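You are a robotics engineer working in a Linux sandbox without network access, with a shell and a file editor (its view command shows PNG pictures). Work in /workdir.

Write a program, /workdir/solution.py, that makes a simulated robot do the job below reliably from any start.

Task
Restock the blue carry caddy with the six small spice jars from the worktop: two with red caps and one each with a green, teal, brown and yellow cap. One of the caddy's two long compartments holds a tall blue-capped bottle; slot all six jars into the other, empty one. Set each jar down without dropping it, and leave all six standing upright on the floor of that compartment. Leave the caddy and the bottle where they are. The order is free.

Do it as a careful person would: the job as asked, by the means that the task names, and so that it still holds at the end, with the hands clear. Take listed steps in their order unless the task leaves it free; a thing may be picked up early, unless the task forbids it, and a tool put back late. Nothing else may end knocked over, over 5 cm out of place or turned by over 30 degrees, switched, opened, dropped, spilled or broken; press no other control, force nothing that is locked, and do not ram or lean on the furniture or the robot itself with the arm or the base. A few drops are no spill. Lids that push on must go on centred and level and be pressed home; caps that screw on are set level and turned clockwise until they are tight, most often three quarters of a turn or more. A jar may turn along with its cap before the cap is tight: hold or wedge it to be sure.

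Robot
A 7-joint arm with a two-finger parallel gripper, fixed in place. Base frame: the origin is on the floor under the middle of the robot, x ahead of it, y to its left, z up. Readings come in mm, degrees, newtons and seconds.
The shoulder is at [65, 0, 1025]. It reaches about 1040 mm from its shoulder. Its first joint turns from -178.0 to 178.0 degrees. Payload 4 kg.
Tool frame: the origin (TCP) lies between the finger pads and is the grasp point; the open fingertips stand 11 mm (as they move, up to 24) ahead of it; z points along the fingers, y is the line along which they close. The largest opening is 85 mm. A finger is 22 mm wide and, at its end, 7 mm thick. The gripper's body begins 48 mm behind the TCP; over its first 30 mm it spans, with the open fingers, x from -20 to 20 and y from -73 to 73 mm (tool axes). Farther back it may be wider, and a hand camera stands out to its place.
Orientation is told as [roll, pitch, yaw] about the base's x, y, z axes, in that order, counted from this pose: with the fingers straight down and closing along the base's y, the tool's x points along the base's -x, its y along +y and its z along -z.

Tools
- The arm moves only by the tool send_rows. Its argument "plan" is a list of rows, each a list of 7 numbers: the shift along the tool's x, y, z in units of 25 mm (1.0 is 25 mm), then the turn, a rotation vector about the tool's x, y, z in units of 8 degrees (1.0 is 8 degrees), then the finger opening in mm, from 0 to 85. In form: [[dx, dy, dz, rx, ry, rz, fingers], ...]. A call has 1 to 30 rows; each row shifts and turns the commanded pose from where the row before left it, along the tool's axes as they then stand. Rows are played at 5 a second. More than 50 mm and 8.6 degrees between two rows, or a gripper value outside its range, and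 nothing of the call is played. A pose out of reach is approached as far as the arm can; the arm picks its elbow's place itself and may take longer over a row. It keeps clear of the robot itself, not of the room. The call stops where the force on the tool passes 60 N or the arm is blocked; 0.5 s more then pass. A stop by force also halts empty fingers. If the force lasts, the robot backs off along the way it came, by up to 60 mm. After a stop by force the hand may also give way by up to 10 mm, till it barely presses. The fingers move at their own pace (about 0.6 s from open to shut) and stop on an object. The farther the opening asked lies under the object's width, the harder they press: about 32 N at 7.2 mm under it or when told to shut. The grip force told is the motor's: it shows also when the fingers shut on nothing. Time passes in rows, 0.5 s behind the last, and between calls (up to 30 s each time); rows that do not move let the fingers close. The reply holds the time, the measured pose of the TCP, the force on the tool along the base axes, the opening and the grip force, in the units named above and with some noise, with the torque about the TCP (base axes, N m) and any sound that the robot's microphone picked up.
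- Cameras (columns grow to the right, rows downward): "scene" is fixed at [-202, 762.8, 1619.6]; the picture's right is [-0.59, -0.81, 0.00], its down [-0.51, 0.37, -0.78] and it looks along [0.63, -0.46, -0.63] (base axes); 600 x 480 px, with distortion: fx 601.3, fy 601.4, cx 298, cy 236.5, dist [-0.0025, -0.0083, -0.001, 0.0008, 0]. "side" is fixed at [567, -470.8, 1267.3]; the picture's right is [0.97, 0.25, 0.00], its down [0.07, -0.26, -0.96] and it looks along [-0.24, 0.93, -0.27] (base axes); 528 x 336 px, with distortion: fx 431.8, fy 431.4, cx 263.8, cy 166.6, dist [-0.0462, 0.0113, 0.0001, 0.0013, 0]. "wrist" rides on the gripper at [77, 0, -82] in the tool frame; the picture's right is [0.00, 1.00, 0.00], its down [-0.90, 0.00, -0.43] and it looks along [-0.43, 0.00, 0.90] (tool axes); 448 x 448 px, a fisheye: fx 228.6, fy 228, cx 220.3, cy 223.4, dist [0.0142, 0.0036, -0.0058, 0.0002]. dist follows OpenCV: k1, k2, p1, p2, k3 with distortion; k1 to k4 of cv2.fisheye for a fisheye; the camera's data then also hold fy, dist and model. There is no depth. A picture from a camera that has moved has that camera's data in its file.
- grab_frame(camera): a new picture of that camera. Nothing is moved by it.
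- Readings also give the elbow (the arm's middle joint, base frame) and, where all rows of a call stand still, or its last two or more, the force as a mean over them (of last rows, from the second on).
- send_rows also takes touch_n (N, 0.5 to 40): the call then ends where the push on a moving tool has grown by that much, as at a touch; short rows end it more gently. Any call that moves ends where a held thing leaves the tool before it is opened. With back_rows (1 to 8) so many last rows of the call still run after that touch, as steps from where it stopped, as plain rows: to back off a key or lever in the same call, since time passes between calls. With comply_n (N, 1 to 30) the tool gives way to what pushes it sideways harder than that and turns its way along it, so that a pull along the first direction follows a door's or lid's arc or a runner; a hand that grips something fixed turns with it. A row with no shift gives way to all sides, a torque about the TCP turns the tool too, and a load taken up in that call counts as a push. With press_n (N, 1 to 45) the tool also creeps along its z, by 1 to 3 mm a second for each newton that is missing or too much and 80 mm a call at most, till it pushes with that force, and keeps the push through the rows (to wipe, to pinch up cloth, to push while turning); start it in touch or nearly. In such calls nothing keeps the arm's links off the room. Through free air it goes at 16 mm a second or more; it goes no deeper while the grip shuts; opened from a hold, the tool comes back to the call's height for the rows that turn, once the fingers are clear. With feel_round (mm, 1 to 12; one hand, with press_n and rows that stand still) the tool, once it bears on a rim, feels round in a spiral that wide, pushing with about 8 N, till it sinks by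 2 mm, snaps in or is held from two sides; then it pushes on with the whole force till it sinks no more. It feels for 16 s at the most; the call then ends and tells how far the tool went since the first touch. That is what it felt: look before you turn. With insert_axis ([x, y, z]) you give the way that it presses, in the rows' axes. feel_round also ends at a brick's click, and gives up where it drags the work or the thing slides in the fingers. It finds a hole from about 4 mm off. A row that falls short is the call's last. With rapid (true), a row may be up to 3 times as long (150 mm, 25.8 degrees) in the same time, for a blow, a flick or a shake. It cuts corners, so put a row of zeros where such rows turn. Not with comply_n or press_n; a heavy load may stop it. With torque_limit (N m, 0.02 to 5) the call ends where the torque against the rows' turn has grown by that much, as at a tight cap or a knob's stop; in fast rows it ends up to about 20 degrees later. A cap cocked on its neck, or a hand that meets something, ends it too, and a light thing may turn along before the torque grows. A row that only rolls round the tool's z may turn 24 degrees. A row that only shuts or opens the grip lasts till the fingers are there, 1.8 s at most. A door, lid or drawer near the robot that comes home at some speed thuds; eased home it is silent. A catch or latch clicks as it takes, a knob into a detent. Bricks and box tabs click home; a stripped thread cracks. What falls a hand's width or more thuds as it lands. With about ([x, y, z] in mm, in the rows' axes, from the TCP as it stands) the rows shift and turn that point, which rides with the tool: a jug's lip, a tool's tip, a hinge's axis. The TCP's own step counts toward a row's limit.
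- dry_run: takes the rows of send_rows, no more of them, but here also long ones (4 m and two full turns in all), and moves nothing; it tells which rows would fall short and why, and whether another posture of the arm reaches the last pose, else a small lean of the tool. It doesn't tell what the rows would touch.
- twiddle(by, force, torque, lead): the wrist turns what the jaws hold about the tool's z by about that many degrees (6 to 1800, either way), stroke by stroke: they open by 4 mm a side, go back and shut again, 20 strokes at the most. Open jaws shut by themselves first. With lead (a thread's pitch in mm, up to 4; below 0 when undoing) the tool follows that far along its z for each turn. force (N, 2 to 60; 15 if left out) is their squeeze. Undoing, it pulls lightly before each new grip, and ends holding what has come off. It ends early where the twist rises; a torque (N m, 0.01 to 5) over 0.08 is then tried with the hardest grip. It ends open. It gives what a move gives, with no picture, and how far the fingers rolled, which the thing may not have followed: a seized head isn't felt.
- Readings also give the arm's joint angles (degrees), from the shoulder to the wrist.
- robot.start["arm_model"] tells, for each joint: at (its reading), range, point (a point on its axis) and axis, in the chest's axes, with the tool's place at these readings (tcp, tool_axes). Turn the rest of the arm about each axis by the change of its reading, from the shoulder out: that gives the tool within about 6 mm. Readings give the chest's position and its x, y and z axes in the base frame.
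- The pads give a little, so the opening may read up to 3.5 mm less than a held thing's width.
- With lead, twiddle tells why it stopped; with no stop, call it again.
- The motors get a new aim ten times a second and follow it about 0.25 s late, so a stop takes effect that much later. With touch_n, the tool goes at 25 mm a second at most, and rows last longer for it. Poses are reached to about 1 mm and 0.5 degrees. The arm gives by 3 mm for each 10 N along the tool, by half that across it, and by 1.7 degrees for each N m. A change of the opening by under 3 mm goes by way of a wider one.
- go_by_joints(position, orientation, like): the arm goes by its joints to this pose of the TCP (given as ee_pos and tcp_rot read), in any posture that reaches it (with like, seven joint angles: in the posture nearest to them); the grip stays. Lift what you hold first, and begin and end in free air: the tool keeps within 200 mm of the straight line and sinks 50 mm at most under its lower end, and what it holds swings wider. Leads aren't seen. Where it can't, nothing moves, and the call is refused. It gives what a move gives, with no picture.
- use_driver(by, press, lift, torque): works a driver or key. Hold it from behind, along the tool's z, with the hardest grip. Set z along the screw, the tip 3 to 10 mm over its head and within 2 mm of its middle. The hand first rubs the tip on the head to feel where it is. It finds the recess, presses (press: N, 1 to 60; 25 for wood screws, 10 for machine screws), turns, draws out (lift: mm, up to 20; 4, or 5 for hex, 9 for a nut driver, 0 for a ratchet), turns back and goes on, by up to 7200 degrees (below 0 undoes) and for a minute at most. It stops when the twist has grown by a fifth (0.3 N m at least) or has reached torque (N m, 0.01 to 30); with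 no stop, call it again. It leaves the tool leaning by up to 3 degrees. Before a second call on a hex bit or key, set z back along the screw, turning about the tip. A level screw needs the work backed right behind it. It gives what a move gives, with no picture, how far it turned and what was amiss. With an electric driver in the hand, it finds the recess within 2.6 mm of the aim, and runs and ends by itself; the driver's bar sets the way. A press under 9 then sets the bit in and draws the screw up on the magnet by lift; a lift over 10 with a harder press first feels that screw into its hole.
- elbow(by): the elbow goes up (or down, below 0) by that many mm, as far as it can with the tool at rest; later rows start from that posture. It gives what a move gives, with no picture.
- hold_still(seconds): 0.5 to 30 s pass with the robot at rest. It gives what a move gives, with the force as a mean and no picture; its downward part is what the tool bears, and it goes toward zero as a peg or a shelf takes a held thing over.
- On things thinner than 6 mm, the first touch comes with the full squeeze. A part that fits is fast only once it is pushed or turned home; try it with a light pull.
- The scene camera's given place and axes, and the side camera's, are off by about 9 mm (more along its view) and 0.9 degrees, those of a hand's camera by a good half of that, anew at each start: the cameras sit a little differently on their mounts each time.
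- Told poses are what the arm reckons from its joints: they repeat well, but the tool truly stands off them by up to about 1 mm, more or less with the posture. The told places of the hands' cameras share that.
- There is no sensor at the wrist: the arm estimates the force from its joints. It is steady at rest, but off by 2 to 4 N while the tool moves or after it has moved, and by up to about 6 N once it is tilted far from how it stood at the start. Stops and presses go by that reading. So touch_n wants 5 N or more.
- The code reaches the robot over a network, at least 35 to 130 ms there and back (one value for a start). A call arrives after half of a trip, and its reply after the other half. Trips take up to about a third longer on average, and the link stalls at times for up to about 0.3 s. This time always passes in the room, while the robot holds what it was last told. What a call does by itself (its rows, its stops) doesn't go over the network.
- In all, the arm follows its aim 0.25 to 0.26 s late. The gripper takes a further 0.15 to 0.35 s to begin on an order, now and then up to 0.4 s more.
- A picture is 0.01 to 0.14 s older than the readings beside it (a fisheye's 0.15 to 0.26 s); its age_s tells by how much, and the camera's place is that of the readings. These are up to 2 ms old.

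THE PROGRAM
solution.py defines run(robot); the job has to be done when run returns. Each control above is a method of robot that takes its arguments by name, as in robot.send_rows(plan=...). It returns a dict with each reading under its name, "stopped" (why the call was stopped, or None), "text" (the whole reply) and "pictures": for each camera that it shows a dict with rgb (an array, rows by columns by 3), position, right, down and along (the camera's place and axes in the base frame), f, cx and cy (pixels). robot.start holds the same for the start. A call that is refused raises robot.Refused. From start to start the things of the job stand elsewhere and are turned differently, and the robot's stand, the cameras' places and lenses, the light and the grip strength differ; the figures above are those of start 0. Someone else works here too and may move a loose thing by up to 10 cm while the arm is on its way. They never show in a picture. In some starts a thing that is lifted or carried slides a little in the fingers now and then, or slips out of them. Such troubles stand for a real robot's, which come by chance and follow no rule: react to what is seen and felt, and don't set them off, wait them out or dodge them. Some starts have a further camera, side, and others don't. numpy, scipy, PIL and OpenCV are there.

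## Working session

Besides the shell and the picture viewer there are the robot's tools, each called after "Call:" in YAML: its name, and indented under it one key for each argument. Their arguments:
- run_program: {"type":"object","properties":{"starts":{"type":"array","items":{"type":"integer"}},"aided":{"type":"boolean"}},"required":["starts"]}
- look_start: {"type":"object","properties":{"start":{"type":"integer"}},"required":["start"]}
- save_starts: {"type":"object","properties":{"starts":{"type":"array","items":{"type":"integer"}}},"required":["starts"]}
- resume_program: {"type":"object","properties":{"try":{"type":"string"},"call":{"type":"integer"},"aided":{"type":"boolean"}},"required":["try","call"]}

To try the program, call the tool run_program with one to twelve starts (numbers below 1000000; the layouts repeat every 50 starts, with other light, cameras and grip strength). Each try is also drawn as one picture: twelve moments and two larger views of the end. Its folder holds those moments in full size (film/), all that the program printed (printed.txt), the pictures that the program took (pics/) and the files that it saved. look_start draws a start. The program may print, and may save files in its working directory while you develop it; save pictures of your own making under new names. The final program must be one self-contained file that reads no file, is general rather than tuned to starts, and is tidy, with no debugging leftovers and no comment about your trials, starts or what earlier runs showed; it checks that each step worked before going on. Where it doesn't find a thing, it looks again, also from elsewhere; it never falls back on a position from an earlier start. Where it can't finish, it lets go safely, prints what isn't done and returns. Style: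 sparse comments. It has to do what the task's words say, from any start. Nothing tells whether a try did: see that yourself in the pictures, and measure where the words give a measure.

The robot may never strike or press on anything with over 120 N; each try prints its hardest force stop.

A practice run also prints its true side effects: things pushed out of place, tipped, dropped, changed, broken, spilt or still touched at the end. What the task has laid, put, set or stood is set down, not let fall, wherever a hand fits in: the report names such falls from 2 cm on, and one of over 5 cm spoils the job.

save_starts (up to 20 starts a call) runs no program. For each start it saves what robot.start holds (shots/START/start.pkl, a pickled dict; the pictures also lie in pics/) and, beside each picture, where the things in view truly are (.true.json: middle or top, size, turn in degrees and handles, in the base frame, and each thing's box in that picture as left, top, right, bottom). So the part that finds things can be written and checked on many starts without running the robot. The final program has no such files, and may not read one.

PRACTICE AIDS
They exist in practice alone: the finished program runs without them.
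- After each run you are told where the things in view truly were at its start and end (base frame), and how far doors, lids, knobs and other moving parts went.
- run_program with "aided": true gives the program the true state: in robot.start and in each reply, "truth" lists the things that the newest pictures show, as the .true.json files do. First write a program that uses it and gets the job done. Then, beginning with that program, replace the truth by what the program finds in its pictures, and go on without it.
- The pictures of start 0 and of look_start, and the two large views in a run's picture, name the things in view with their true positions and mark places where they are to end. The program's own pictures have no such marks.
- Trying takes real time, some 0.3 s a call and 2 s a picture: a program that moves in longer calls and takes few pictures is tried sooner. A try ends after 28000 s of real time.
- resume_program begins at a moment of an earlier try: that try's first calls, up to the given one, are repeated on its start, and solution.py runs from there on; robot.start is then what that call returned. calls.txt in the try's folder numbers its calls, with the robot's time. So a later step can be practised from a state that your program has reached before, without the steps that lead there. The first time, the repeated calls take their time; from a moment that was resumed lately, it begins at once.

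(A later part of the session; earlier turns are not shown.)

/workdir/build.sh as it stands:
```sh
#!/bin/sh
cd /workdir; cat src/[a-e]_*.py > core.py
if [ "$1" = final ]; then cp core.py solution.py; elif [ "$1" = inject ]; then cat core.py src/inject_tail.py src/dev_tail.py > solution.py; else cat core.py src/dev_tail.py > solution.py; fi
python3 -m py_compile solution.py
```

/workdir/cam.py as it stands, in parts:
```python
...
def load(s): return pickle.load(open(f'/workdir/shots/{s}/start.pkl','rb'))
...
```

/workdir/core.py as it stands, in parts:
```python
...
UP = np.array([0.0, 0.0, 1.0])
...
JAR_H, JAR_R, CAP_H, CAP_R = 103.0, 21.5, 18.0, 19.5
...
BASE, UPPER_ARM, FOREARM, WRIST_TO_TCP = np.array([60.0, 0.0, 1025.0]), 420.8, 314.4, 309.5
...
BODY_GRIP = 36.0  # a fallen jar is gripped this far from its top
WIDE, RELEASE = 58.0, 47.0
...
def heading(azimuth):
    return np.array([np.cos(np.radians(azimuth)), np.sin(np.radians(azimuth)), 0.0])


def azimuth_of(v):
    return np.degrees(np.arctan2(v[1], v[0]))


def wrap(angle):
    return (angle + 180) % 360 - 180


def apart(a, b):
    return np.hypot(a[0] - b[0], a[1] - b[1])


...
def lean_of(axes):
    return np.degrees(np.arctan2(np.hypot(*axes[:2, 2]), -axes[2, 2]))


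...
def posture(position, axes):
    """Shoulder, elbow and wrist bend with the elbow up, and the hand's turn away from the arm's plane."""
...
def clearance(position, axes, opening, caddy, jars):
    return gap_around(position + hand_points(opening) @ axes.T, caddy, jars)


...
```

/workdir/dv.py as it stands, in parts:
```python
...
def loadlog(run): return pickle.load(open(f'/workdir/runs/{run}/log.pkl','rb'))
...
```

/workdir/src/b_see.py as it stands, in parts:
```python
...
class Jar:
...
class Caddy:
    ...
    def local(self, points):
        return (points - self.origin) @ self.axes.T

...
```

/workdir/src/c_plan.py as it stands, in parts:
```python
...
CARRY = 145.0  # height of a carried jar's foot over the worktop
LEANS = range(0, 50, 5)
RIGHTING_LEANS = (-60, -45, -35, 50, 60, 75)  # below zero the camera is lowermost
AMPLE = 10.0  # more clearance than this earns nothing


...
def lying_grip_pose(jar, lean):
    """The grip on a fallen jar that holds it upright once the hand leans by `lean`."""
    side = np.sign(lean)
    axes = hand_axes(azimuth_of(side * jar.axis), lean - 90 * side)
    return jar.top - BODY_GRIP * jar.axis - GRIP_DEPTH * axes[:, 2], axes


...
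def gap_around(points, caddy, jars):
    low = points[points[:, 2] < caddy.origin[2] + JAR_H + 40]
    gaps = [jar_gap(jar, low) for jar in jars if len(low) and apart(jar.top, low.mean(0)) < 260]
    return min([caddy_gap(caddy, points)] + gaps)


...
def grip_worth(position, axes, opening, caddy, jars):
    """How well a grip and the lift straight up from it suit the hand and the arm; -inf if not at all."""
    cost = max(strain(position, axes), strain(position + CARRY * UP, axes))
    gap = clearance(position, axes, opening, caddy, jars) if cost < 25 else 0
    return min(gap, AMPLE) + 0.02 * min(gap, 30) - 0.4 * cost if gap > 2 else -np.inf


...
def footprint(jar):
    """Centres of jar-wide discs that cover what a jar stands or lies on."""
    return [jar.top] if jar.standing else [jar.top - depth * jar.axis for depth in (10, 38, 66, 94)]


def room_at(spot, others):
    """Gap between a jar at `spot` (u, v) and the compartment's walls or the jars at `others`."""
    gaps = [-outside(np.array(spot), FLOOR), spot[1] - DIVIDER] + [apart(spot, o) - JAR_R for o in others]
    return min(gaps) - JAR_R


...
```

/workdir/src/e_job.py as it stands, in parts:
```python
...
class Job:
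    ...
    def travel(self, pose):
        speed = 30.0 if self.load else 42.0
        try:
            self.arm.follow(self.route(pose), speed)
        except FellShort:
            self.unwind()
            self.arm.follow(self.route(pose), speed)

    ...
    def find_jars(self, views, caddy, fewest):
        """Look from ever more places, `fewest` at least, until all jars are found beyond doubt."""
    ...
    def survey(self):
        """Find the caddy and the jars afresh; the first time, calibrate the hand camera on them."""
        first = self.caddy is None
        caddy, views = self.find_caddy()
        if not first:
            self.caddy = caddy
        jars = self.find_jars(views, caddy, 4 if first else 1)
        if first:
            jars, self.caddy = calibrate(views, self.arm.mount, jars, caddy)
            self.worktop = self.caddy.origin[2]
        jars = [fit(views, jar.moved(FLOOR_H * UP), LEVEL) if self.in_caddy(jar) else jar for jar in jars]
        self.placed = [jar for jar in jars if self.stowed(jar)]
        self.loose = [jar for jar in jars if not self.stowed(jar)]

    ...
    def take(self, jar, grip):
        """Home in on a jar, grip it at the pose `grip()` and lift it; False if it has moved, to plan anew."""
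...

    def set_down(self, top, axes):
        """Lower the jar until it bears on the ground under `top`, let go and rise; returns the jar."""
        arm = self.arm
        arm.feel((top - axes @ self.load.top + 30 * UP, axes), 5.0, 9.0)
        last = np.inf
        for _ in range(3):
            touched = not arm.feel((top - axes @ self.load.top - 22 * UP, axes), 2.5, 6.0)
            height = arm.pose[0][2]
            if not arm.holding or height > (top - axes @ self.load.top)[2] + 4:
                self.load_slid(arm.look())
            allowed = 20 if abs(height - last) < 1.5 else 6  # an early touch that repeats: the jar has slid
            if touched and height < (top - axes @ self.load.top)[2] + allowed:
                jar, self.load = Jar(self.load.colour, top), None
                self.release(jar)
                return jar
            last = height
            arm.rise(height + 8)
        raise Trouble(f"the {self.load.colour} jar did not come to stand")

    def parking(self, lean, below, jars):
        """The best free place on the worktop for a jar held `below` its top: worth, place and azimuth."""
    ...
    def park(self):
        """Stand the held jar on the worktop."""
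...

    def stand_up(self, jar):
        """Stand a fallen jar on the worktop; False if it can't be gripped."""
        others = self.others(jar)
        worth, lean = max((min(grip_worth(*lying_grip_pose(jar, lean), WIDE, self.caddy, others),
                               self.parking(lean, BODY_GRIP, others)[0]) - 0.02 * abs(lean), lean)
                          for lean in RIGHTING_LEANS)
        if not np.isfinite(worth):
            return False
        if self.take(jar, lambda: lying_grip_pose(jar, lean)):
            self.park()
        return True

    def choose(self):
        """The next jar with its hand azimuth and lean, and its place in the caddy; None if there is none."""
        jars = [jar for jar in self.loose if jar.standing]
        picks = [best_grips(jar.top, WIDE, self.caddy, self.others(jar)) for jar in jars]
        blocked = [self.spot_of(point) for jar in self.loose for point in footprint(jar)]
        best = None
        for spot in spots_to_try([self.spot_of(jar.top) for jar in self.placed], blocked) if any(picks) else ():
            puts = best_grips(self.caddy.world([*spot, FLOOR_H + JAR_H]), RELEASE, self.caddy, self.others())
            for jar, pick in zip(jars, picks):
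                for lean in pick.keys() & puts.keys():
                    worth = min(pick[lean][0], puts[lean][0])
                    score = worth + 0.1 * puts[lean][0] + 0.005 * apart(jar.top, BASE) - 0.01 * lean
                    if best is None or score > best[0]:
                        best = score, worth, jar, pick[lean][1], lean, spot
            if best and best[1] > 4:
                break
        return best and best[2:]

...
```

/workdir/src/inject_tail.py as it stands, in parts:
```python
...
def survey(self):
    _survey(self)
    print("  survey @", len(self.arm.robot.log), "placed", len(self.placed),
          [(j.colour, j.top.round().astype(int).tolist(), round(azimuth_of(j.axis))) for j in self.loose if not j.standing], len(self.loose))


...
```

```bash
cd /workdir; python3 - <<'E'
s=open('src/e_job.py').read()
a=s.index("    def stand_up(self, jar):"); b=s.index("    def choose(self):")
s=s[:a]+'''    def stand_up(self, jar):
        """Stand a fallen jar on the worktop, or lay it so that this can be done; False if it can't be gripped."""
        others = self.others(jar)
        parks = {lean: self.parking(lean, BODY_GRIP, others)[0] for lean in RIGHTING_LEANS}

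        def worth(lying, lean):
            return grip_worth(*lying_grip_pose(lying, lean), WIDE, self.caddy, others)

        def righting(lying):
            return max((min(worth(lying, lean), parks[lean]) - 0.02 * abs(lean), lean) for lean in parks)

        best, lean = righting(jar)
        laid = None
        if not np.isfinite(best):
            for place in lying_places(self.vacated, self.caddy, others):
                option = max((min(worth(jar, turning), worth(place, turning)), turning) for turning in TURNING_LEANS)
                value = option[0] + righting(place)[0]
                if value > best:
                    best, lean, laid = value, option[1], place
        if np.isfinite(best) and self.take(jar, lambda: lying_grip_pose(jar, lean)):
            if laid:
                position, axes = lying_grip_pose(laid, lean)
                self.travel((position + CARRY * UP, axes))
                self.loose.append(self.set_down(laid.top, axes, laid.axis))
            else:
                self.park()
        return np.isfinite(best)

'''+s[b:]
s=s.replace("    def set_down(self, top, axes):","    def set_down(self, top, axes, axis=UP):")
s=s.replace("jar, self.load = Jar(self.load.colour, top), None","jar, self.load = Jar(self.load.colour, top, axis), None")
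s=s.replace("jars = self.find_jars(views, caddy, 4 if first else 1)","jars = self.find_jars(views, caddy, 5 if first else 1)")
open('src/e_job.py','w').write(s)
s=open('src/c_plan.py').read()
s=s.replace('''RIGHTING_LEANS = (-60, -45, -35, 50, 60, 75)  # below zero the camera is lowermost
''','''RIGHTING_LEANS = (-60, -45, -35, 50, 60, 75)  # below zero the camera is lowermost
TURNING_LEANS = (-105, -90, -75, 90, 105, 120, 135)  # grips that can only lay a fallen jar elsewhere
''')
s=s.replace('''def room_at(spot, others):''','''def lying_places(tops, caddy, jars):
    """The ways in which a jar could lie clear of things where jars have stood."""
    places = [Jar("", top - (JAR_H - JAR_R) * UP + JAR_H / 2 * heading(yaw), heading(yaw))
              for top in tops for yaw in range(0, 360, 30)]
    return [place for place in places if gap_around(np.array(footprint(place)), caddy, jars) > JAR_R + 15]


def room_at(spot, others):''')
open('src/c_plan.py','w').write(s)
E
./build.sh inject; cat > t49.py <<'E'
from dv import *
import time
R=pickle.load(open('cache/lying.pkl','rb'))
class Rb: start={}
for run,e,W,jars,c in R:
    log=loadlog(run)
    T0={}
    for n,kw,o in log[:17]:
        for x in o.get('truth') or []:
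            if x['name']=='spice jar' and 'centre' in x: T0[tuple(x['centre'])]=1
    T={}
    for n,kw,o in log[e-25:e]:
        for x in o.get('truth') or []:
            if x['name']=='spice jar' and 'centre' in x and x['centre'][2]>950: T[tuple(np.round(np.array(x['centre'])/5))]=np.array(x['centre'])
    for top,ax in jars:
        j=Job(Rb);j.caddy=c;j.loose=[Jar('red',p+53*UP) for p in T.values()]
        j.vacated=[np.array(p)+53*UP for p in T0 if all(apart(p,q)>10 for q in T.values())]
        jar=Jar('red',top,ax);j.loose.append(jar)
        res=[]
        j.take=lambda jar,g:(res.append(('lean',round(lean_of(g()[1])))),True)[1]
        j.park=lambda:res.append('park');j.travel=lambda p:None
        j.set_down=lambda t,a,ax:res.append(('lay',t.round().tolist(),round(azimuth_of(ax))))
        t=time.time();print(run,e,top.round(),round(azimuth_of(ax)),len(j.vacated),j.stand_up(jar),res,round(time.time()-t,1))
E
python3 t49.py
```

```text
010_start32 87 [ 71. 497. 932.] 174 3 True [('lean', 55), 'park'] 0.1
010_start32 137 [358. 582. 932.] 138 3 True [('lean', 30), ('lay', [188.0, 491.0, 932.0], 0)] 0.3
010_start34 120 [ 73. 380. 930.] -171 5 True [('lean', 55), 'park'] 0.2
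010_start35 96 [281. 451. 932.] 104 2 True [('lean', 15), 'park'] 0.1
010_start38 105 [672. 437. 932.] 14 4 False [] 0.3
010_start39 67 [556. 254. 932.] -101 2 False [] 0.1
022_start106 135 [383. 247. 932.] -43 5 True [('lean', 0), ('lay', [322.0, 477.0, 932.0], 180)] 0.6
022_start132 84 [501. 342. 932.] -59 2 True [('lean', 15), 'park'] 0.1
022_start132 177 [408. 345. 932.] -32 4 True [('lean', 45), ('lay', [84.0, 491.0, 932.0], 180)] 0.4
023_start102 101 [543. 391. 932.] 31 3 True [('lean', 0), ('lay', [408.0, 372.0, 932.0], 120)] 0.2
023_start102 187 [540. 383. 932.] 20 3 True [('lean', 0), ('lay', [408.0, 372.0, 932.0], 120)] 0.2
023_start106 135 [384. 252. 932.] -42 5 True [('lean', 0), ('lay', [322.0, 477.0, 932.0], 180)] 0.5
023_start106 191 [363. 228. 932.] -41 6 True [('lean', 30), ('lay', [112.0, 477.0, 932.0], 180)] 0.6
023_start106 191 [393. 417. 932.] 50 6 True [('lean', 15), 'park'] 0.2
023_start106 241 [383. 416. 932.] 48 6 True [('lean', 15), 'park'] 0.2
023_start106 291 [378. 408. 932.] 42 6 True [('lean', 15), 'park'] 0.2
023_start106 341 [378. 396. 932.] 45 6 True [('lean', 15), 'park'] 0.2
023_start127 151 [ 76. 414. 932.] -172 4 True [('lean', 55), 'park'] 0.2
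023_start134 84 [459. 367. 932.] 135 2 True [('lean', 55), 'park'] 0.1
023_start134 202 [203. 382. 932.] -5 5 True [('lean', 40), 'park'] 0.2
023_start139 63 [472. 701. 932.] 86 1 False [] 0.1
023_start157 101 [490. 339. 932.] 127 3 True [('lean', 15), 'park'] 0.1
023_start169 106 [639. 368. 932.] -13 2 False [] 0.2
023_start181 128 [577. 461. 932.] 86 5 False [] 0.4
```

```bash
cd /workdir; cat > t50.py <<'E'
from dv import *
R=pickle.load(open('cache/lying.pkl','rb'))
for run,e,W,jars,c in R:
    if run in('023_start139','023_start181','023_start169','010_start38','010_start39'):
        top,ax=jars[0];jar=Jar('red',top,ax);print(run,c.local(top).round(),c.local(top-103*ax).round())
        for lean in (-135,-120)+TURNING_LEANS+RIGHTING_LEANS:
            p,a=lying_grip_pose(jar,lean)
            print('  ',lean,np.round(posture(p,a)),np.round(posture(p+CARRY*UP,a)),round(clearance(p,a,WIDE,c,[])))
E
python3 t50.py
```

```text
010_start38 [134. 153.  22.] [ 46. 206.  22.]
   -135 [ 40.  88.  25. 148.] [ 31.  75.  40. 148.] -1
   -120 [ 43.  71.  42. 151.] [ 38.  52.  64. 151.] -6
   -105 [ 52.  46.  69. 155.] [ 61.   0. 106. 155.] -5
   -90 [ 73.   0. 107. 157.] [ 63.   0. 117. 157.] -6
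   -75 [ 75.   0. 119. 160.] [ 66.   0. 128. 160.] -7
   90 [ 73.   0. 107. -23.] [ 63.   0. 117. -23.] -6
   105 [ 52.  46.  69. -25.] [ 61.   0. 106. -25.] -5
   120 [ 43.  71.  42. -29.] [ 38.  52.  64. -29.] -6
   135 [ 40.  88.  25. -32.] [ 31.  75.  40. -32.] -1
   -60 [ 78.   0. 130. 162.] [ 69.   0. 139. 162.] -6
   -45 [ 82.   0. 140. 163.] [ 73.   0. 148. 163.] -7
   -35 [ 85.   0. 147. 163.] [ 76.   0. 154. 163.] -8
   50 [ 81.   0. 137. -18.] [ 72.   0. 145. -18.] -7
   60 [ 78.   0. 130. -18.] [ 69.   0. 139. -18.] -6
   75 [ 75.   0. 119. -20.] [ 66.   0. 128. -20.] -7
010_start39 [-78. 156.  24.] [  7. 214.  24.]
   -135 [ 80.   0. 133.  36.] [ 70.   0. 141.  36.] 7
   -120 [ 64.  25. 113.  39.] [ 65.   0. 136.  39.] 1
   -105 [51. 48. 92. 44.] [ 55.  12. 123.  44.] -6
   -90 [41. 65. 73. 50.] [40. 42. 99. 50.] -5
   -75 [35. 79. 58. 56.] [31. 59. 82. 56.] -6
   90 [  41.   65.   73. -130.] [  40.   42.   99. -130.] -5
   105 [  51.   48.   92. -136.] [  55.   12.  123. -136.] -6
   120 [  64.   25.  113. -141.] [  65.    0.  136. -141.] 1
   135 [  80.    0.  133. -144.] [  70.    0.  141. -144.] 7
   -60 [33. 90. 49. 64.] [25. 74. 69. 64.] -6
   -45 [34. 99. 49. 71.] [24. 86. 63. 71.] -7
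   -35 [ 38. 103.  55.  75.] [25. 93. 63. 75.] -8
   50 [  33.   96.   48. -111.] [  24.   82.   64. -111.] -8
   60 [  33.   90.   49. -116.] [  25.   74.   69. -116.] -8
   75 [  35.   79.   58. -124.] [  31.   59.   82. -124.] -6
023_start139 [180. 531.  23.] [102. 463.  23.]
   -135 [  48.   70.   35. -142.] [  42.   55.   51. -142.] 216
   -120 [  53.   49.   54. -146.] [  54.   20.   80. -146.] 239
   -105 [  73.    0.   94. -149.] [  63.    0.  104. -149.] 266
   -90 [  74.    0.  106. -152.] [  65.    0.  115. -152.] 293
   -75 [  76.    0.  118. -155.] [  67.    0.  126. -155.] 321
   90 [ 74.   0. 106.  28.] [ 65.   0. 115.  28.] 319
   105 [73.  0. 94. 31.] [ 63.   0. 104.  31.] 303
   120 [53. 49. 54. 34.] [54. 20. 80. 34.] 278
   135 [48. 70. 35. 38.] [42. 55. 51. 38.] 216
   -60 [  79.    0.  128. -157.] [  70.    0.  136. -157.] 341
   -45 [  82.    0.  138. -158.] [  74.    0.  145. -158.] 341
   -35 [  85.    0.  144. -159.] [  77.    0.  151. -159.] 341
   50 [ 81.   0. 135.  22.] [ 73.   0. 143.  22.] 341
   60 [ 79.   0. 128.  23.] [ 70.   0. 136.  23.] 341
   75 [ 76.   0. 118.  25.] [ 67.   0. 126.  25.] 332
023_start169 [112. 130.  22.] [ 56. 217.  22.]
   -135 [ 42.  84.  50. 114.] [ 33.  71.  63. 114.] -1
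   -120 [ 42.  73.  54. 121.] [ 37.  55.  74. 121.] -1
   -105 [ 46.  58.  67. 127.] [ 46.  32.  93. 127.] -4
   -90 [ 56.  36.  88. 133.] [ 61.   0. 119. 133.] -6
   -75 [ 73.   0. 117. 137.] [ 63.   0. 127. 137.] -7
   90 [ 56.  36.  88. -47.] [ 61.   0. 119. -47.] -6
   105 [ 46.  58.  67. -53.] [ 46.  32.  93. -53.] -4
   120 [ 42.  73.  54. -59.] [ 37.  55.  74. -59.] -1
   135 [ 42.  84.  50. -66.] [ 33.  71.  63. -66.] -1
   -60 [ 77.   0. 125. 141.] [ 67.   0. 134. 141.] -8
   -45 [ 81.   0. 133. 144.] [ 72.   0. 140. 144.] -8
   -35 [ 84.   0. 137. 145.] [ 75.   0. 143. 145.] -8
   50 [ 79.   0. 130. -37.] [ 70.   0. 138. -37.] -8
   60 [ 77.   0. 125. -39.] [ 67.   0. 134. -39.] -8
   75 [ 73.   0. 117. -43.] [ 63.   0. 127. -43.] -7
023_start181 [ 85. 288.  23.] [  7. 220.  23.]
   -135 [  42.   83.   49. -116.] [  34.   70.   63. -116.] -5
   -120 [  42.   72.   54. -122.] [  37.   53.   74. -122.] 4
   -105 [  47.   56.   68. -128.] [  47.   29.   94. -128.] 34
   -90 [  57.   33.   90. -133.] [  61.    0.  119. -133.] 59
   -75 [  73.    0.  117. -138.] [  64.    0.  127. -138.] 80
   90 [57. 33. 90. 47.] [ 61.   0. 119.  47.] 74
   105 [47. 56. 68. 52.] [47. 29. 94. 52.] 59
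   120 [42. 72. 54. 58.] [37. 53. 74. 58.] 42
   135 [42. 83. 49. 64.] [34. 70. 63. 64.] 25
   -60 [  77.    0.  125. -142.] [  67.    0.  134. -142.] 94
   -45 [  81.    0.  133. -145.] [  72.    0.  140. -145.] 97
   -35 [  84.    0.  137. -146.] [  75.    0.  144. -146.] 98
   50 [ 80.   0. 130.  36.] [ 70.   0. 138.  36.] 97
   60 [ 77.   0. 125.  38.] [ 67.   0. 134.  38.] 94
   75 [ 73.   0. 117.  42.] [ 64.   0. 127.  42.] 87
```

```bash
cd /workdir; cat > t51.py <<'E'
from dv import *
R=pickle.load(open('cache/lying.pkl','rb'))
class Rb: start={}
run,e,W,jars,c=[r for r in R if r[0]=='023_start181'][0]
j=Job(Rb);j.caddy=c
np.set_printoptions(precision=0,suppress=True,linewidth=170)
print(RIGHTING_LEANS,TURNING_LEANS)
for r in (450,520,590,660,730):
    top=BASE*[1,1,0]+r*heading(70)+1013*UP;j.vacated=[top]
    print(r,'park',np.array([j.parking(l,BODY_GRIP,[])[0] for l in RIGHTING_LEANS]))
    for p in lying_places([top],c,[]):
        w=lambda l:grip_worth(*lying_grip_pose(p,l),WIDE,c,[])
        if 0<=wrap(azimuth_of(p.axis)-70)<=180: print('   ',round(wrap(azimuth_of(p.axis)-70)),np.array([w(l) for l in RIGHTING_LEANS]),np.array([w(l) for l in TURNING_LEANS]))
E
python3 t51.py
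```

```text
(-60, -45, -35, 50, 60, 75) (-105, -90, -75, 90, 105, 120, 135)
450 park [10. 10. 10. 10. 10. 10.]
    20 [-inf -inf -inf -inf -inf  11.] [-inf -inf -inf  11.  10.   7.   5.]
    50 [-inf -inf -inf -inf -inf  11.] [ 10.  10. -inf  11.  11.  10.  10.]
    80 [10. 10. 10. 11. 11. 11.] [11. 10. 10. 11. 11. 10. 10.]
    110 [10. 10. 10. 11. 11. 10.] [11. 11. 11. 10. 10. 10. 10.]
    140 [8. 7. 8. 7. 7. 9.] [ 11.  11.  10. -inf -inf -inf -inf]
    170 [  5. -inf -inf -inf -inf -inf] [ 11.  11.   8. -inf -inf -inf -inf]
520 park [10. 10. 10. 11. 11. 11.]
    20 [-inf -inf -inf -inf -inf -inf] [-inf -inf -inf  11.  11.  10.   8.]
    50 [-inf -inf -inf -inf -inf  11.] [ 10.  10. -inf  11.  11.  11.  11.]
    80 [ 10.  10. -inf  11.  11.  11.] [10. 10. 10. 11. 11. 10. 10.]
    110 [11. 10. 10. 11. 11. 10.] [ 11.  11.  11.  10.  10.  10. -inf]
    140 [11. 10. 11. 10. 10. 10.] [ 11.  11.  11. -inf -inf -inf -inf]
    170 [  8.   6. -inf -inf -inf -inf] [-inf  11.  11. -inf -inf -inf -inf]
590 park [10. 10. 10. 11. 11. 11.]
    20 [-inf -inf -inf -inf -inf -inf] [-inf -inf -inf  11.  11.  11.  11.]
    50 [-inf -inf -inf -inf -inf -inf] [ 10.  10. -inf  11.  11.  11.  11.]
    80 [-inf -inf -inf -inf -inf  11.] [10. 10. 10. 11. 11. 10. 10.]
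    110 [11. 10. 10. 11. 10. 10.] [ 11.  11.  11.  10.  10. -inf -inf]
    140 [11. 11. 11. 10. 10. 10.] [-inf  11.  11. -inf -inf -inf -inf]
    170 [ 11. -inf   9. -inf -inf -inf] [-inf  11.  11. -inf -inf -inf -inf]
660 park [10. 10. 10. 11. 11. 11.]
    20 [-inf -inf -inf -inf -inf -inf] [-inf -inf -inf -inf  11.  11.  11.]
    50 [-inf -inf -inf -inf -inf -inf] [ 10. -inf -inf -inf  10.  11.  11.]
    80 [-inf -inf -inf -inf -inf -inf] [-inf -inf -inf -inf -inf -inf  10.]
    110 [ 11.  11.  10.  11.  10. -inf] [-inf -inf -inf -inf -inf -inf -inf]
    140 [11. 11. 11. 10. 10. 10.] [-inf -inf  11. -inf -inf -inf -inf]
    170 [ 11. -inf -inf -inf -inf -inf] [-inf -inf  11. -inf -inf -inf -inf]
730 park [ 10.  10. -inf  11.  11.  11.]
    20 [-inf -inf -inf -inf -inf -inf] [-inf -inf -inf -inf -inf  11.  11.]
    50 [-inf -inf -inf -inf -inf -inf] [-inf -inf -inf -inf -inf -inf  11.]
    80 [-inf -inf -inf -inf -inf -inf] [-inf -inf -inf -inf -inf -inf -inf]
    110 [-inf -inf -inf -inf -inf -inf] [-inf -inf -inf -inf -inf -inf -inf]
    140 [ 11.  11.  11.  10.  10. -inf] [-inf -inf -inf -inf -inf -inf -inf]
    170 [ 11. -inf  11. -inf -inf -inf] [-inf -inf -inf -inf -inf -inf -inf]
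```

```bash
cd /workdir; python3 - <<'E'
s=open('src/e_job.py').read()
s=s.replace('''            for place in lying_places(self.vacated, self.caddy, others):
''','''            amid = np.mean(self.vacated + [j.top for j in self.loose], 0)
            for place in lying_places(self.vacated, self.caddy, others):
''')
s=s.replace("value = option[0] + righting(place)[0]\n","value = option[0] + righting(place)[0] - 0.03 * apart(place.top, amid)\n")
open('src/e_job.py','w').write(s)
s=open('src/inject_tail.py').read()
s=s.replace('''    print("  survey @", len(self.arm.robot.log),''','''    print("  survey @", len(self.arm.robot.log), round(self.worktop - 910, 1),''')
open('src/inject_tail.py','w').write(s)
E
./build.sh inject
```

```text
(no output)
```

Call:
run_program:
  starts: [134,139,102,106,127,157,181,132]
  aided: true

```text
start 134: the program ran to its end; ended at 561 s after 261 calls; force stops 0; side effects: none; picture: runs/024_start134/film.png
truly, at the start (base frame, mm): spice jar middle [334.0, 216.0, 960.0], turned 28.0 degrees; spice jar middle [504.0, 302.0, 960.0], turned -171.0 degrees; spice jar middle [191.0, 467.0, 960.0], turned -127.0 degrees; spice jar middle [409.0, 255.0, 960.0], turned -22.0 degrees; spice jar middle [302.0, 535.0, 960.0], turned 101.0 degrees; spice jar middle [134.0, 396.0, 960.0], turned -107.0 degrees; lid middle [334.0, 216.0, 1004.0], turned 28.0 degrees; lid middle [409.0, 255.0, 1004.0], turned -22.0 degrees; lid middle [134.0, 396.0, 1004.0], turned -107.0 degrees; lid middle [191.0, 467.0, 1004.0], turned -128.0 degrees; lid middle [504.0, 302.0, 1004.0], turned -172.0 degrees; lid middle [302.0, 535.0, 1004.0], turned 101.0 degrees; grind nut of the pepper mill middle [535.0, 394.0, 941.0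], turned to 135.0 degrees (shut 0.0, open 270.0); head of the pepper mill middle [559.0, 417.0, 941.0], turned to -0.0 degrees (shut 0.0, open 360.0); carry caddy middle [615.0, 163.0, 1015.0], turned 45.0 degrees; lid middle [657.0, 121.0, 1141.0], turned -45.0 degrees
truly, at the end (base frame, mm): spice jar middle [474.0, 128.0, 964.0], turned 7.0 degrees; spice jar middle [621.0, 242.0, 964.0], turned 82.0 degrees; spice jar middle [587.0, 189.0, 964.0], turned 177.0 degrees; spice jar middle [528.0, 127.0, 964.0], turned -178.0 degrees; spice jar middle [669.0, 282.0, 964.0], turned 23.0 degrees; spice jar middle [526.0, 180.0, 964.0], turned -30.0 degrees; lid middle [657.0, 121.0, 1141.0], turned -45.0 degrees; lid middle [587.0, 189.0, 1008.0], turned 177.0 degrees; lid middle [528.0, 127.0, 1008.0], turned -178.0 degrees; lid middle [526.0, 180.0, 1008.0], turned -30.0 degrees; vinegar bottle middle [657.0, 121.0, 1030.0], turned -45.0 degrees; lid middle [621.0, 242.0, 1008.0], turned 82.0 degrees; lid middle [474.0, 128.0, 1008.0], turned 7.0 degrees; carry caddy middle [615.0, 163.0, 1015.0], turned 45.0 degrees; lid middle [669.0, 282.0, 1008.0], turned 23.0 degrees; grind nut of the pepper mill middle [535.0, 394.0, 941.0], turned to 135.0 degrees (shut 0.0, open 270.0)
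truly, parts that move: grind nut of the pepper mill turns from 0 (shut) to 270 (open) degrees: 135 at the start, 135 to 135 on the way, 135 at the end; head of the pepper mill turns from 0 (shut) to 360 (open) degrees: -0 at the start, -0 to -0 on the way, -0 at the end
  survey @ 19 0.0 placed 0 [] 6
INJECT {1: 'drop_swing', 4: 'caddy', 6: 'topple'}
the green jar has slipped out; looking again
  survey @ 86 0.0 placed 1 [('green', [464, 371, 932], 111)] 5
the red jar has slipped out; looking again
  survey @ 207 0.0 placed 4 [('red', [205, 396, 932], 2)] 2
  survey @ 262 0.0 placed 6 [] 0
All six jars stand in the caddy.

start 139: the program ran to its end; ended at 449 s after 208 calls; force stops 0; side effects: none; picture: runs/024_start139/film.png
truly, at the start (base frame, mm): spice jar middle [509.0, 251.0, 960.0], turned -171.0 degrees; spice jar middle [610.0, 370.0, 960.0], turned 11.0 degrees; spice jar middle [321.0, 447.0, 960.0], turned -56.0 degrees; spice jar middle [455.0, 377.0, 960.0], turned -65.0 degrees; spice jar middle [187.0, 575.0, 960.0], turned -92.0 degrees; spice jar middle [349.0, 607.0, 960.0], turned 149.0 degrees; lid middle [509.0, 251.0, 1004.0], turned -171.0 degrees; lid middle [763.0, 157.0, 1141.0], turned -45.0 degrees; carry caddy middle [721.0, 198.0, 1015.0], turned 45.0 degrees; vinegar bottle middle [763.0, 157.0, 1030.0], turned -45.0 degrees; lid middle [455.0, 377.0, 1004.0], turned -65.0 degrees; lid middle [610.0, 370.0, 1004.0], turned 11.0 degrees; lid middle [321.0, 447.0, 1004.0], turned -56.0 degrees
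truly, at the end (base frame, mm): spice jar middle [578.0, 165.0, 964.0], turned -115.0 degrees; spice jar middle [725.0, 280.0, 964.0], turned 7.0 degrees; spice jar middle [631.0, 218.0, 964.0], turned 160.0 degrees; spice jar middle [631.0, 163.0, 964.0], turned -176.0 degrees; spice jar middle [693.0, 224.0, 964.0], turned 158.0 degrees; spice jar middle [772.0, 318.0, 964.0], turned 79.0 degrees; lid middle [763.0, 157.0, 1141.0], turned -45.0 degrees; lid middle [631.0, 163.0, 1008.0], turned -176.0 degrees; lid middle [631.0, 218.0, 1008.0], turned 160.0 degrees; lid middle [693.0, 224.0, 1008.0], turned 158.0 degrees; lid middle [578.0, 165.0, 1008.0], turned -115.0 degrees; vinegar bottle middle [763.0, 157.0, 1030.0], turned -45.0 degrees; lid middle [725.0, 280.0, 1008.0], turned 7.0 degrees; carry caddy middle [721.0, 198.0, 1015.0], turned 45.0 degrees; lid middle [772.0, 318.0, 1008.0], turned 79.0 degrees; grind nut of the pepper mill middle [641.0, 430.0, 941.0], turned to 135.0 degrees (shut 0.0, open 270.0)
truly, parts that move: grind nut of the pepper mill turns from 0 (shut) to 270 (open) degrees: 135 at the start, 135 to 135 on the way, 135 at the end; head of the pepper mill turns from 0 (shut) to 360 (open) degrees: -0 at the start, -0 to -0 on the way, -0 at the end; base unit drawer slides from 0 (shut) to 475 (open) mm: 0 at the start, 0 to 0 on the way, 0 at the end
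  survey @ 19 -0.5 placed 0 [] 6
INJECT {1: 'caddy', 3: 'topple', 6: 'moved'}
the brown jar has slipped out; looking again
  survey @ 133 -0.5 placed 3 [('brown', [432, 438, 931], 108)] 3
  survey @ 209 -0.5 placed 6 [] 0
All six jars stand in the caddy.

start 102: the program ran to its end; ended at 281 s after 140 calls; force stops 0; side effects: none; picture: runs/024_start102/film.png
truly, at the start (base frame, mm): spice jar middle [462.0, -16.0, 960.0], turned 99.0 degrees; spice jar middle [547.0, -48.0, 960.0], turned -42.0 degrees; spice jar middle [593.0, 333.0, 960.0], turned -175.0 degrees; spice jar middle [375.0, 152.0, 960.0], turned -65.0 degrees; spice jar middle [434.0, 327.0, 960.0], turned -159.0 degrees; spice jar middle [605.0, 418.0, 960.0], turned 166.0 degrees; lid middle [434.0, 327.0, 1004.0], turned -159.0 degrees; lid middle [375.0, 152.0, 1004.0], turned -65.0 degrees; lid middle [593.0, 333.0, 1004.0], turned -175.0 degrees; lid middle [605.0, 418.0, 1004.0], turned 166.0 degrees
truly, at the end (base frame, mm): spice jar middle [499.0, -192.0, 964.0], turned 153.0 degrees; spice jar middle [463.0, -231.0, 964.0], turned -74.0 degrees; spice jar middle [612.0, -217.0, 964.0], turned 102.0 degrees; spice jar middle [426.0, -194.0, 964.0], turned -118.0 degrees; spice jar middle [551.0, -232.0, 964.0], turned 29.0 degrees; spice jar middle [674.0, -222.0, 964.0], turned 41.0 degrees; lid middle [552.0, -318.0, 1141.0], turned -87.0 degrees; lid middle [551.0, -232.0, 1008.0], turned 29.0 degrees; lid middle [463.0, -231.0, 1008.0], turned -74.0 degrees; lid middle [499.0, -192.0, 1008.0], turned 153.0 degrees; vinegar bottle middle [552.0, -318.0, 1030.0], turned -87.0 degrees; lid middle [612.0, -217.0, 1008.0], turned 102.0 degrees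; lid middle [426.0, -194.0, 1008.0], turned -118.0 degrees; carry caddy middle [550.0, -270.0, 1015.0], turned 0.0 degrees; lid middle [674.0, -222.0, 1008.0], turned 41.0 degrees; grind nut of the pepper mill middle [657.0, -50.0, 941.0], turned to 135.0 degrees (shut 0.0, open 270.0)
truly, parts that move: grind nut of the pepper mill turns from 0 (shut) to 270 (open) degrees: 135 at the start, 135 to 135 on the way, 135 at the end; head of the pepper mill turns from 0 (shut) to 360 (open) degrees: -0 at the start, -0 to -0 on the way, -0 at the end; base unit drawer slides from 0 (shut) to 475 (open) mm: 0 at the start, 0 to 0 on the way, 0 at the end; top base unit drawer slides from 0 (shut) to 475 (open) mm: 0 at the start, 0 to 0 on the way, 0 at the end
  survey @ 22 -0.3 placed 0 [] 6
INJECT {0: 'slide', 1: 'caddy', 6: 'drop_swing'}
  injected slide 10.7
  survey @ 141 -0.3 placed 6 [] 0
All six jars stand in the caddy.

start 106: the program ran to its end; ended at 1432 s after 695 calls; force stops 0; side effects: spice tipped; picture: runs/024_start106/film.png
truly, at the start (base frame, mm): spice jar middle [329.0, 295.0, 960.0], turned -72.0 degrees; spice jar middle [373.0, 477.0, 960.0], turned -163.0 degrees; spice jar middle [295.0, 384.0, 960.0], turned -107.0 degrees; spice jar middle [228.0, 344.0, 960.0], turned -173.0 degrees; spice jar middle [225.0, 607.0, 960.0], turned -169.0 degrees; spice jar middle [163.0, 477.0, 960.0], turned 113.0 degrees; lid middle [228.0, 344.0, 1004.0], turned -173.0 degrees; lid middle [295.0, 384.0, 1004.0], turned -107.0 degrees; lid middle [163.0, 477.0, 1004.0], turned 113.0 degrees; lid middle [329.0, 295.0, 1004.0], turned -72.0 degrees; lid middle [373.0, 477.0, 1004.0], turned -163.0 degrees; lid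 middle [225.0, 607.0, 1004.0], turned -169.0 degrees; grind nut of the pepper mill middle [500.0, 429.0, 941.0], turned to 135.0 degrees (shut 0.0, open 270.0); head of the pepper mill middle [523.0, 453.0, 941.0], turned to -0.0 degrees (shut 0.0, open 360.0)
truly, at the end (base frame, mm): spice jar middle [329.0, 295.0, 960.0], turned -72.0 degrees; spice jar middle [610.0, 251.0, 964.0], turned 139.0 degrees; spice jar middle [586.0, 183.0, 1012.0], turned 96.0 degrees; spice jar middle [228.0, 344.0, 960.0], turned -173.0 degrees; spice jar middle [655.0, 289.0, 964.0], turned 102.0 degrees; spice jar middle [566.0, 202.0, 945.0], turned -86.0 degrees; lid middle [644.0, 131.0, 1141.0], turned -45.0 degrees; lid middle [589.0, 179.0, 1057.0], turned 96.0 degrees; lid middle [610.0, 251.0, 1008.0], turned 139.0 degrees; vinegar bottle middle [644.0, 131.0, 1030.0], turned -45.0 degrees; lid middle [655.0, 289.0, 1008.0], turned 102.0 degrees; carry caddy middle [609.0, 164.0, 1015.0], turned 47.0 degrees; lid middle [525.0, 218.0, 954.0], turned -86.0 degrees; lid middle [329.0, 295.0, 1004.0], turned -72.0 degrees; grind nut of the pepper mill middle [500.0, 429.0, 941.0], turned to 135.0 degrees (shut 0.0, open 270.0); head of the pepper mill middle [523.0, 453.0, 941.0], turned to -0.0 degrees (shut 0.0, open 360.0)
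truly, parts that move: grind nut of the pepper mill turns from 0 (shut) to 270 (open) degrees: 135 at the start, 135 to 135 on the way, 135 at the end; head of the pepper mill turns from 0 (shut) to 360 (open) degrees: -0 at the start, -0 to -0 on the way, -0 at the end; base unit drawer slides from 0 (shut) to 475 (open) mm: 0 at the start, 0 to 0 on the way, 0 at the end; second top base unit drawer slides from 0 (shut) to 475 (open) mm: 0 at the start, 0 to 0 on the way, 0 at the end
  survey @ 19 1.3 placed 0 [] 6
INJECT {2: 'drop_lift', 3: 'topple', 5: 'caddy'}
the red jar has slipped out; looking again
  survey @ 77 1.3 placed 2 [] 4
the red jar has slipped out; looking again
  survey @ 127 1.3 placed 2 [('red', [234, 458, 933], -9)] 4
the red jar is not seen standing in its place; looking again
  survey @ 203 1.3 placed 2 [] 3
the teal jar did not come to stand; looking again
  survey @ 264 1.3 placed 2 [] 3
the teal jar did not come to stand; looking again
  survey @ 325 1.3 placed 2 [] 3
the teal jar did not come to stand; looking again
  survey @ 382 1.3 placed 2 [] 3
the teal jar did not come to stand; looking again
  survey @ 443 1.3 placed 2 [] 3
the teal jar did not come to stand; looking again
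  survey @ 500 1.3 placed 2 [] 3
the teal jar did not come to stand; looking again
  survey @ 557 1.3 placed 2 [] 3
the teal jar did not come to stand; looking again
  survey @ 614 1.3 placed 2 [] 3
the teal jar did not come to stand; looking again
  survey @ 671 1.3 placed 2 [] 3
the teal jar did not come to stand; looking again
Not done: the jars with these caps are not in the caddy: red, red, teal, brown.

start 127: the program ran to its end; ended at 507 s after 224 calls; force stops 0; side effects: none; picture: runs/024_start127/film.png
truly, at the start (base frame, mm): spice jar middle [281.0, 244.0, 960.0], turned 119.0 degrees; caddy top [574.0, 204.0, 914.0], turned 45.0 degrees; spice jar middle [288.0, 433.0, 960.0], turned -148.0 degrees; spice jar middle [397.0, 465.0, 960.0], turned 45.0 degrees; spice jar middle [141.0, 429.0, 960.0], turned 92.0 degrees; spice jar middle [317.0, 325.0, 960.0], turned 45.0 degrees; spice jar middle [144.0, 627.0, 960.0], turned -146.0 degrees; lid middle [141.0, 429.0, 1004.0], turned 91.0 degrees; lid middle [288.0, 433.0, 1004.0], turned -149.0 degrees; lid middle [281.0, 244.0, 1004.0], turned 119.0 degrees; lid middle [317.0, 325.0, 1004.0], turned 45.0 degrees; lid middle [144.0, 627.0, 1004.0], turned -146.0 degrees; lid middle [397.0, 465.0, 1004.0], turned 45.0 degrees; base unit drawer middle [344.0, 486.0, 780.0], slid to 0.0 (shut 0.0, open 475.0)
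truly, at the end (base frame, mm): spice jar middle [473.0, 128.0, 964.0], turned 89.0 degrees; spice jar middle [588.0, 189.0, 964.0], turned 64.0 degrees; spice jar middle [622.0, 243.0, 964.0], turned -16.0 degrees; spice jar middle [527.0, 126.0, 964.0], turned 79.0 degrees; spice jar middle [523.0, 181.0, 964.0], turned 90.0 degrees; spice jar middle [668.0, 281.0, 964.0], turned 120.0 degrees; lid middle [657.0, 121.0, 1141.0], turned -45.0 degrees; lid middle [588.0, 189.0, 1008.0], turned 64.0 degrees; lid middle [527.0, 126.0, 1008.0], turned 79.0 degrees; lid middle [523.0, 181.0, 1008.0], turned 90.0 degrees; vinegar bottle middle [657.0, 121.0, 1030.0], turned -45.0 degrees; lid middle [622.0, 243.0, 1008.0], turned -16.0 degrees; lid middle [473.0, 128.0, 1008.0], turned 89.0 degrees; carry caddy middle [615.0, 163.0, 1015.0], turned 45.0 degrees; lid middle [668.0, 281.0, 1008.0], turned 120.0 degrees; grind nut of the pepper mill middle [535.0, 394.0, 941.0], turned to 135.0 degrees (shut 0.0, open 270.0)
truly, parts that move: base unit drawer slides from 0 (shut) to 475 (open) mm: 0 at the start, 0 to 0 on the way, 0 at the end; grind nut of the pepper mill turns from 0 (shut) to 270 (open) degrees: 135 at the start, 135 to 135 on the way, 135 at the end; head of the pepper mill turns from 0 (shut) to 360 (open) degrees: -0 at the start, -0 to -0 on the way, -0 at the end
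  survey @ 19 -0.4 placed 0 [] 6
INJECT {0: 'caddy', 2: 'moved', 6: 'topple'}
there is no room for the hand in the caddy; looking again
  survey @ 44 -0.4 placed 0 [] 6
the brown jar has slipped out; looking again
  survey @ 153 -0.4 placed 3 [('brown', [75, 411, 931], -170)] 3
  survey @ 225 -0.4 placed 6 [] 0
All six jars stand in the caddy.

start 157: the program ran to its end; ended at 2161 s after 909 calls; force stops 0; side effects: vinegar tipped; spice tipped; spice tipped; spice tipped; spice tipped; vinegar was pushed out of place; picture: runs/024_start157/film.png
truly, at the start (base frame, mm): spice jar middle [384.0, 211.0, 960.0], turned -132.0 degrees; spice jar middle [577.0, 348.0, 960.0], turned -103.0 degrees; spice jar middle [433.0, 333.0, 960.0], turned 115.0 degrees; spice jar middle [537.0, 261.0, 960.0], turned -179.0 degrees; spice jar middle [296.0, 443.0, 960.0], turned 97.0 degrees; spice jar middle [221.0, 551.0, 960.0], turned 39.0 degrees; lid middle [384.0, 211.0, 1004.0], turned -132.0 degrees; lid middle [433.0, 333.0, 1004.0], turned 114.0 degrees; lid middle [537.0, 261.0, 1004.0], turned -179.0 degrees; lid middle [296.0, 443.0, 1004.0], turned 97.0 degrees; lid middle [577.0, 348.0, 1004.0], turned -103.0 degrees; lid middle [727.0, 121.0, 1141.0], turned -45.0 degrees; carry caddy middle [686.0, 163.0, 1015.0], turned 45.0 degrees; grind nut of the pepper mill middle [606.0, 394.0, 941.0], turned to 135.0 degrees (shut 0.0, open 270.0); vinegar bottle middle [727.0, 121.0, 1030.0], turned -45.0 degrees; lid middle [221.0, 551.0, 1004.0], turned 39.0 degrees
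truly, at the end (base frame, mm): spice jar middle [474.0, 179.0, 970.0], turned -135.0 degrees; caddy top [500.0, 283.0, 931.0], turned 59.0 degrees; spice jar middle [532.0, 275.0, 953.0], turned 147.0 degrees; spice jar middle [450.0, 144.0, 966.0], turned -55.0 degrees; spice jar middle [516.0, 370.0, 975.0], turned -9.0 degrees; spice jar middle [442.0, 210.0, 942.0], turned -61.0 degrees; spice jar middle [474.0, 284.0, 958.0], turned -44.0 degrees; lid middle [488.0, 336.0, 984.0], turned -9.0 degrees; carry caddy middle [545.0, 243.0, 1032.0], turned 59.0 degrees; head of the pepper mill middle [603.0, 451.0, 939.0], turned to -0.2 degrees (shut 0.0, open 360.0); lid middle [471.0, 175.0, 1015.0], turned -135.0 degrees; lid middle [510.0, 237.0, 948.0], turned 147.0 degrees; lid middle [441.0, 254.0, 961.0], turned -44.0 degrees; vinegar bottle middle [526.0, 127.0, 1007.0], turned -61.0 degrees; pepper mill middle [714.0, 539.0, 945.0], turned 130.0 degrees; lid middle [448.0, 140.0, 1010.0], turned -55.0 degrees
truly, parts that move: grind nut of the pepper mill turns from 0 (shut) to 270 (open) degrees: 135 at the start, 135 to 137.6 on the way, 137.6 at the end; head of the pepper mill turns from 0 (shut) to 360 (open) degrees: -0 at the start, -0.2 to 0.5 on the way, -0.2 at the end; base unit drawer slides from 0 (shut) to 475 (open) mm: 0 at the start, 0 to 0 on the way, 0 at the end
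  survey @ 19 0.4 placed 0 [] 6
INJECT {1: 'topple', 2: 'drop_swing', 4: 'caddy'}
the brown jar has slipped out; looking again
  survey @ 79 0.4 placed 2 [] 4
the arm fell short; looking again
  survey @ 209 0.4 placed 0 [('brown', [388, 392, 932], -178)] 2
the arm fell short; looking again
  survey @ 294 0.4 placed 1 [] 2
the arm fell short; looking again
  survey @ 372 0.4 placed 1 [] 1
the arm fell short; looking again
  survey @ 444 0.4 placed 1 [] 2
go_by_joints was refused: it found no way there; nothing moved; looking again
  survey @ 513 0.4 placed 2 [] 1
the arm fell short; looking again
  survey @ 579 0.4 placed 1 [] 1
go_by_joints was refused: it found no way there; nothing moved; looking again
  survey @ 636 0.4 placed 1 [] 2
the brown jar did not come to stand; looking again
  survey @ 715 0.4 placed 1 [] 2
the brown jar did not come to stand; looking again
  survey @ 794 0.4 placed 1 [] 2
the brown jar did not come to stand; looking again
  survey @ 873 0.4 placed 1 [] 1
the brown jar did not come to stand; looking again
Not done: the jars with these caps are not in the caddy: red, green, teal, brown, yellow.

start 181: the program ran to its end; ended at 329 s after 170 calls; force stops 0; side effects: none; picture: runs/024_start181/film.png
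truly, at the start (base frame, mm): spice jar middle [485.0, 484.0, 960.0], turned -162.0 degrees; spice jar middle [570.0, 338.0, 960.0], turned -47.0 degrees; spice jar middle [305.0, 625.0, 960.0], turned -49.0 degrees; spice jar middle [428.0, 323.0, 960.0], turned -127.0 degrees; spice jar middle [231.0, 598.0, 960.0], turned -106.0 degrees; spice jar middle [430.0, 533.0, 960.0], turned -26.0 degrees; lid middle [428.0, 323.0, 1004.0], turned -127.0 degrees; lid middle [231.0, 598.0, 1004.0], turned -106.0 degrees; lid middle [430.0, 533.0, 1004.0], turned -26.0 degrees; lid middle [305.0, 625.0, 1004.0], turned -49.0 degrees; lid middle [485.0, 484.0, 1004.0], turned -162.0 degrees; lid middle [570.0, 338.0, 1004.0], turned -47.0 degrees
truly, at the end (base frame, mm): spice jar middle [694.0, 225.0, 964.0], turned 117.0 degrees; spice jar middle [632.0, 216.0, 964.0], turned -111.0 degrees; spice jar middle [774.0, 317.0, 964.0], turned -79.0 degrees; spice jar middle [578.0, 162.0, 964.0], turned -151.0 degrees; spice jar middle [633.0, 162.0, 964.0], turned 136.0 degrees; spice jar middle [726.0, 278.0, 964.0], turned -21.0 degrees; lid middle [763.0, 157.0, 1141.0], turned -45.0 degrees; lid middle [633.0, 162.0, 1008.0], turned 136.0 degrees; lid middle [632.0, 216.0, 1008.0], turned -111.0 degrees; lid middle [578.0, 162.0, 1008.0], turned -151.0 degrees; lid middle [694.0, 225.0, 1008.0], turned 117.0 degrees; vinegar bottle middle [763.0, 157.0, 1030.0], turned -45.0 degrees; lid middle [726.0, 278.0, 1008.0], turned -21.0 degrees; carry caddy middle [721.0, 198.0, 1015.0], turned 45.0 degrees; lid middle [774.0, 317.0, 1008.0], turned -79.0 degrees; grind nut of the pepper mill middle [641.0, 430.0, 941.0], turned to 135.0 degrees (shut 0.0, open 270.0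)
truly, parts that move: grind nut of the pepper mill turns from 0 (shut) to 270 (open) degrees: 135 at the start, 135 to 135 on the way, 135 at the end; head of the pepper mill turns from 0 (shut) to 360 (open) degrees: -0 at the start, -0 to -0 on the way, -0 at the end
  survey @ 19 -0.7 placed 0 [] 6
INJECT {2: 'caddy', 4: 'drop_lift', 5: 'moved'}
the green jar has slipped out; looking again
  survey @ 122 -0.7 placed 4 [] 2
  survey @ 171 -0.7 placed 6 [] 0
All six jars stand in the caddy.

start 132: the program ran to its end; ended at 382 s after 211 calls; force stops 0; side effects: spice was dropped, not set down; picture: runs/024_start132/film.png
truly, at the start (base frame, mm): spice jar middle [438.0, 264.0, 960.0], turned 101.0 degrees; spice jar middle [346.0, 390.0, 960.0], turned 145.0 degrees; spice jar middle [465.0, 406.0, 960.0], turned 36.0 degrees; spice jar middle [353.0, 296.0, 960.0], turned -166.0 degrees; spice jar middle [136.0, 491.0, 960.0], turned -91.0 degrees; spice jar middle [251.0, 670.0, 960.0], turned -38.0 degrees; lid middle [353.0, 296.0, 1004.0], turned -166.0 degrees; lid middle [438.0, 264.0, 1004.0], turned 101.0 degrees; lid middle [346.0, 390.0, 1004.0], turned 145.0 degrees; lid middle [465.0, 406.0, 1004.0], turned 36.0 degrees; lid middle [136.0, 491.0, 1004.0], turned -91.0 degrees; grind nut of the pepper mill middle [606.0, 394.0, 941.0], turned to 135.0 degrees (shut 0.0, open 270.0); head of the pepper mill middle [629.0, 418.0, 941.0], turned to -0.0 degrees (shut 0.0, open 360.0); carry caddy middle [686.0, 163.0, 1015.0], turned 45.0 degrees; lid middle [727.0, 122.0, 1141.0], turned -45.0 degrees; vinegar bottle middle [727.0, 122.0, 1030.0], turned -45.0 degrees
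truly, at the end (base frame, mm): spice jar middle [438.0, 264.0, 960.0], turned 101.0 degrees; spice jar middle [346.0, 390.0, 960.0], turned 145.0 degrees; spice jar middle [465.0, 406.0, 960.0], turned 36.0 degrees; spice jar middle [353.0, 296.0, 960.0], turned -166.0 degrees; spice jar middle [136.0, 491.0, 960.0], turned -91.0 degrees; spice jar middle [432.0, 619.0, 960.0], turned -56.0 degrees; lid middle [432.0, 619.0, 1005.0], turned -56.0 degrees; glass mixing bowl middle [573.0, 644.0, 963.0], turned -45.0 degrees; lid middle [465.0, 406.0, 1004.0], turned 36.0 degrees; lid middle [346.0, 390.0, 1004.0], turned 145.0 degrees; lid middle [136.0, 491.0, 1004.0], turned -91.0 degrees; lid middle [353.0, 296.0, 1004.0], turned -166.0 degrees; head of the pepper mill middle [629.0, 418.0, 941.0], turned to -0.0 degrees (shut 0.0, open 360.0); grind nut of the pepper mill middle [606.0, 394.0, 941.0], turned to 135.0 degrees (shut 0.0, open 270.0); lid middle [438.0, 264.0, 1004.0], turned 101.0 degrees; pepper mill middle [730.0, 518.0, 941.0], turned -45.0 degrees
truly, parts that move: grind nut of the pepper mill turns from 0 (shut) to 270 (open) degrees: 135 at the start, 135 to 135 on the way, 135 at the end; head of the pepper mill turns from 0 (shut) to 360 (open) degrees: -0 at the start, -0 to -0 on the way, -0 at the end; base unit drawer slides from 0 (shut) to 475 (open) mm: 0 at the start, 0 to 0 on the way, 0 at the end
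  survey @ 19 -0.6 placed 0 [] 6
INJECT {0: 'drop_swing', 4: 'drop_lift', 5: 'moved'}
the red jar has slipped out; looking again
  survey @ 43 -0.6 placed 0 [] 6
the fingers met something; looking again
  survey @ 59 -0.6 placed 0 [] 6
the fingers met something; looking again
  survey @ 75 -0.6 placed 0 [] 6
the fingers met something; looking again
  survey @ 91 -0.6 placed 0 [] 6
the fingers met something; looking again
  survey @ 107 -0.6 placed 0 [] 6
the fingers met something; looking again
  survey @ 125 -0.6 placed 0 [] 6
the fingers met something; looking again
  survey @ 141 -0.6 placed 0 [] 6
the fingers met something; looking again
  survey @ 157 -0.6 placed 0 [] 6
the fingers met something; looking again
  survey @ 173 -0.6 placed 0 [] 6
the fingers met something; looking again
  survey @ 189 -0.6 placed 0 [] 6
the fingers met something; looking again
  survey @ 205 -0.6 placed 0 [] 6
the fingers met something; looking again
Not done: the jars with these caps are not in the caddy: red, red, green, teal, brown, yellow.
```

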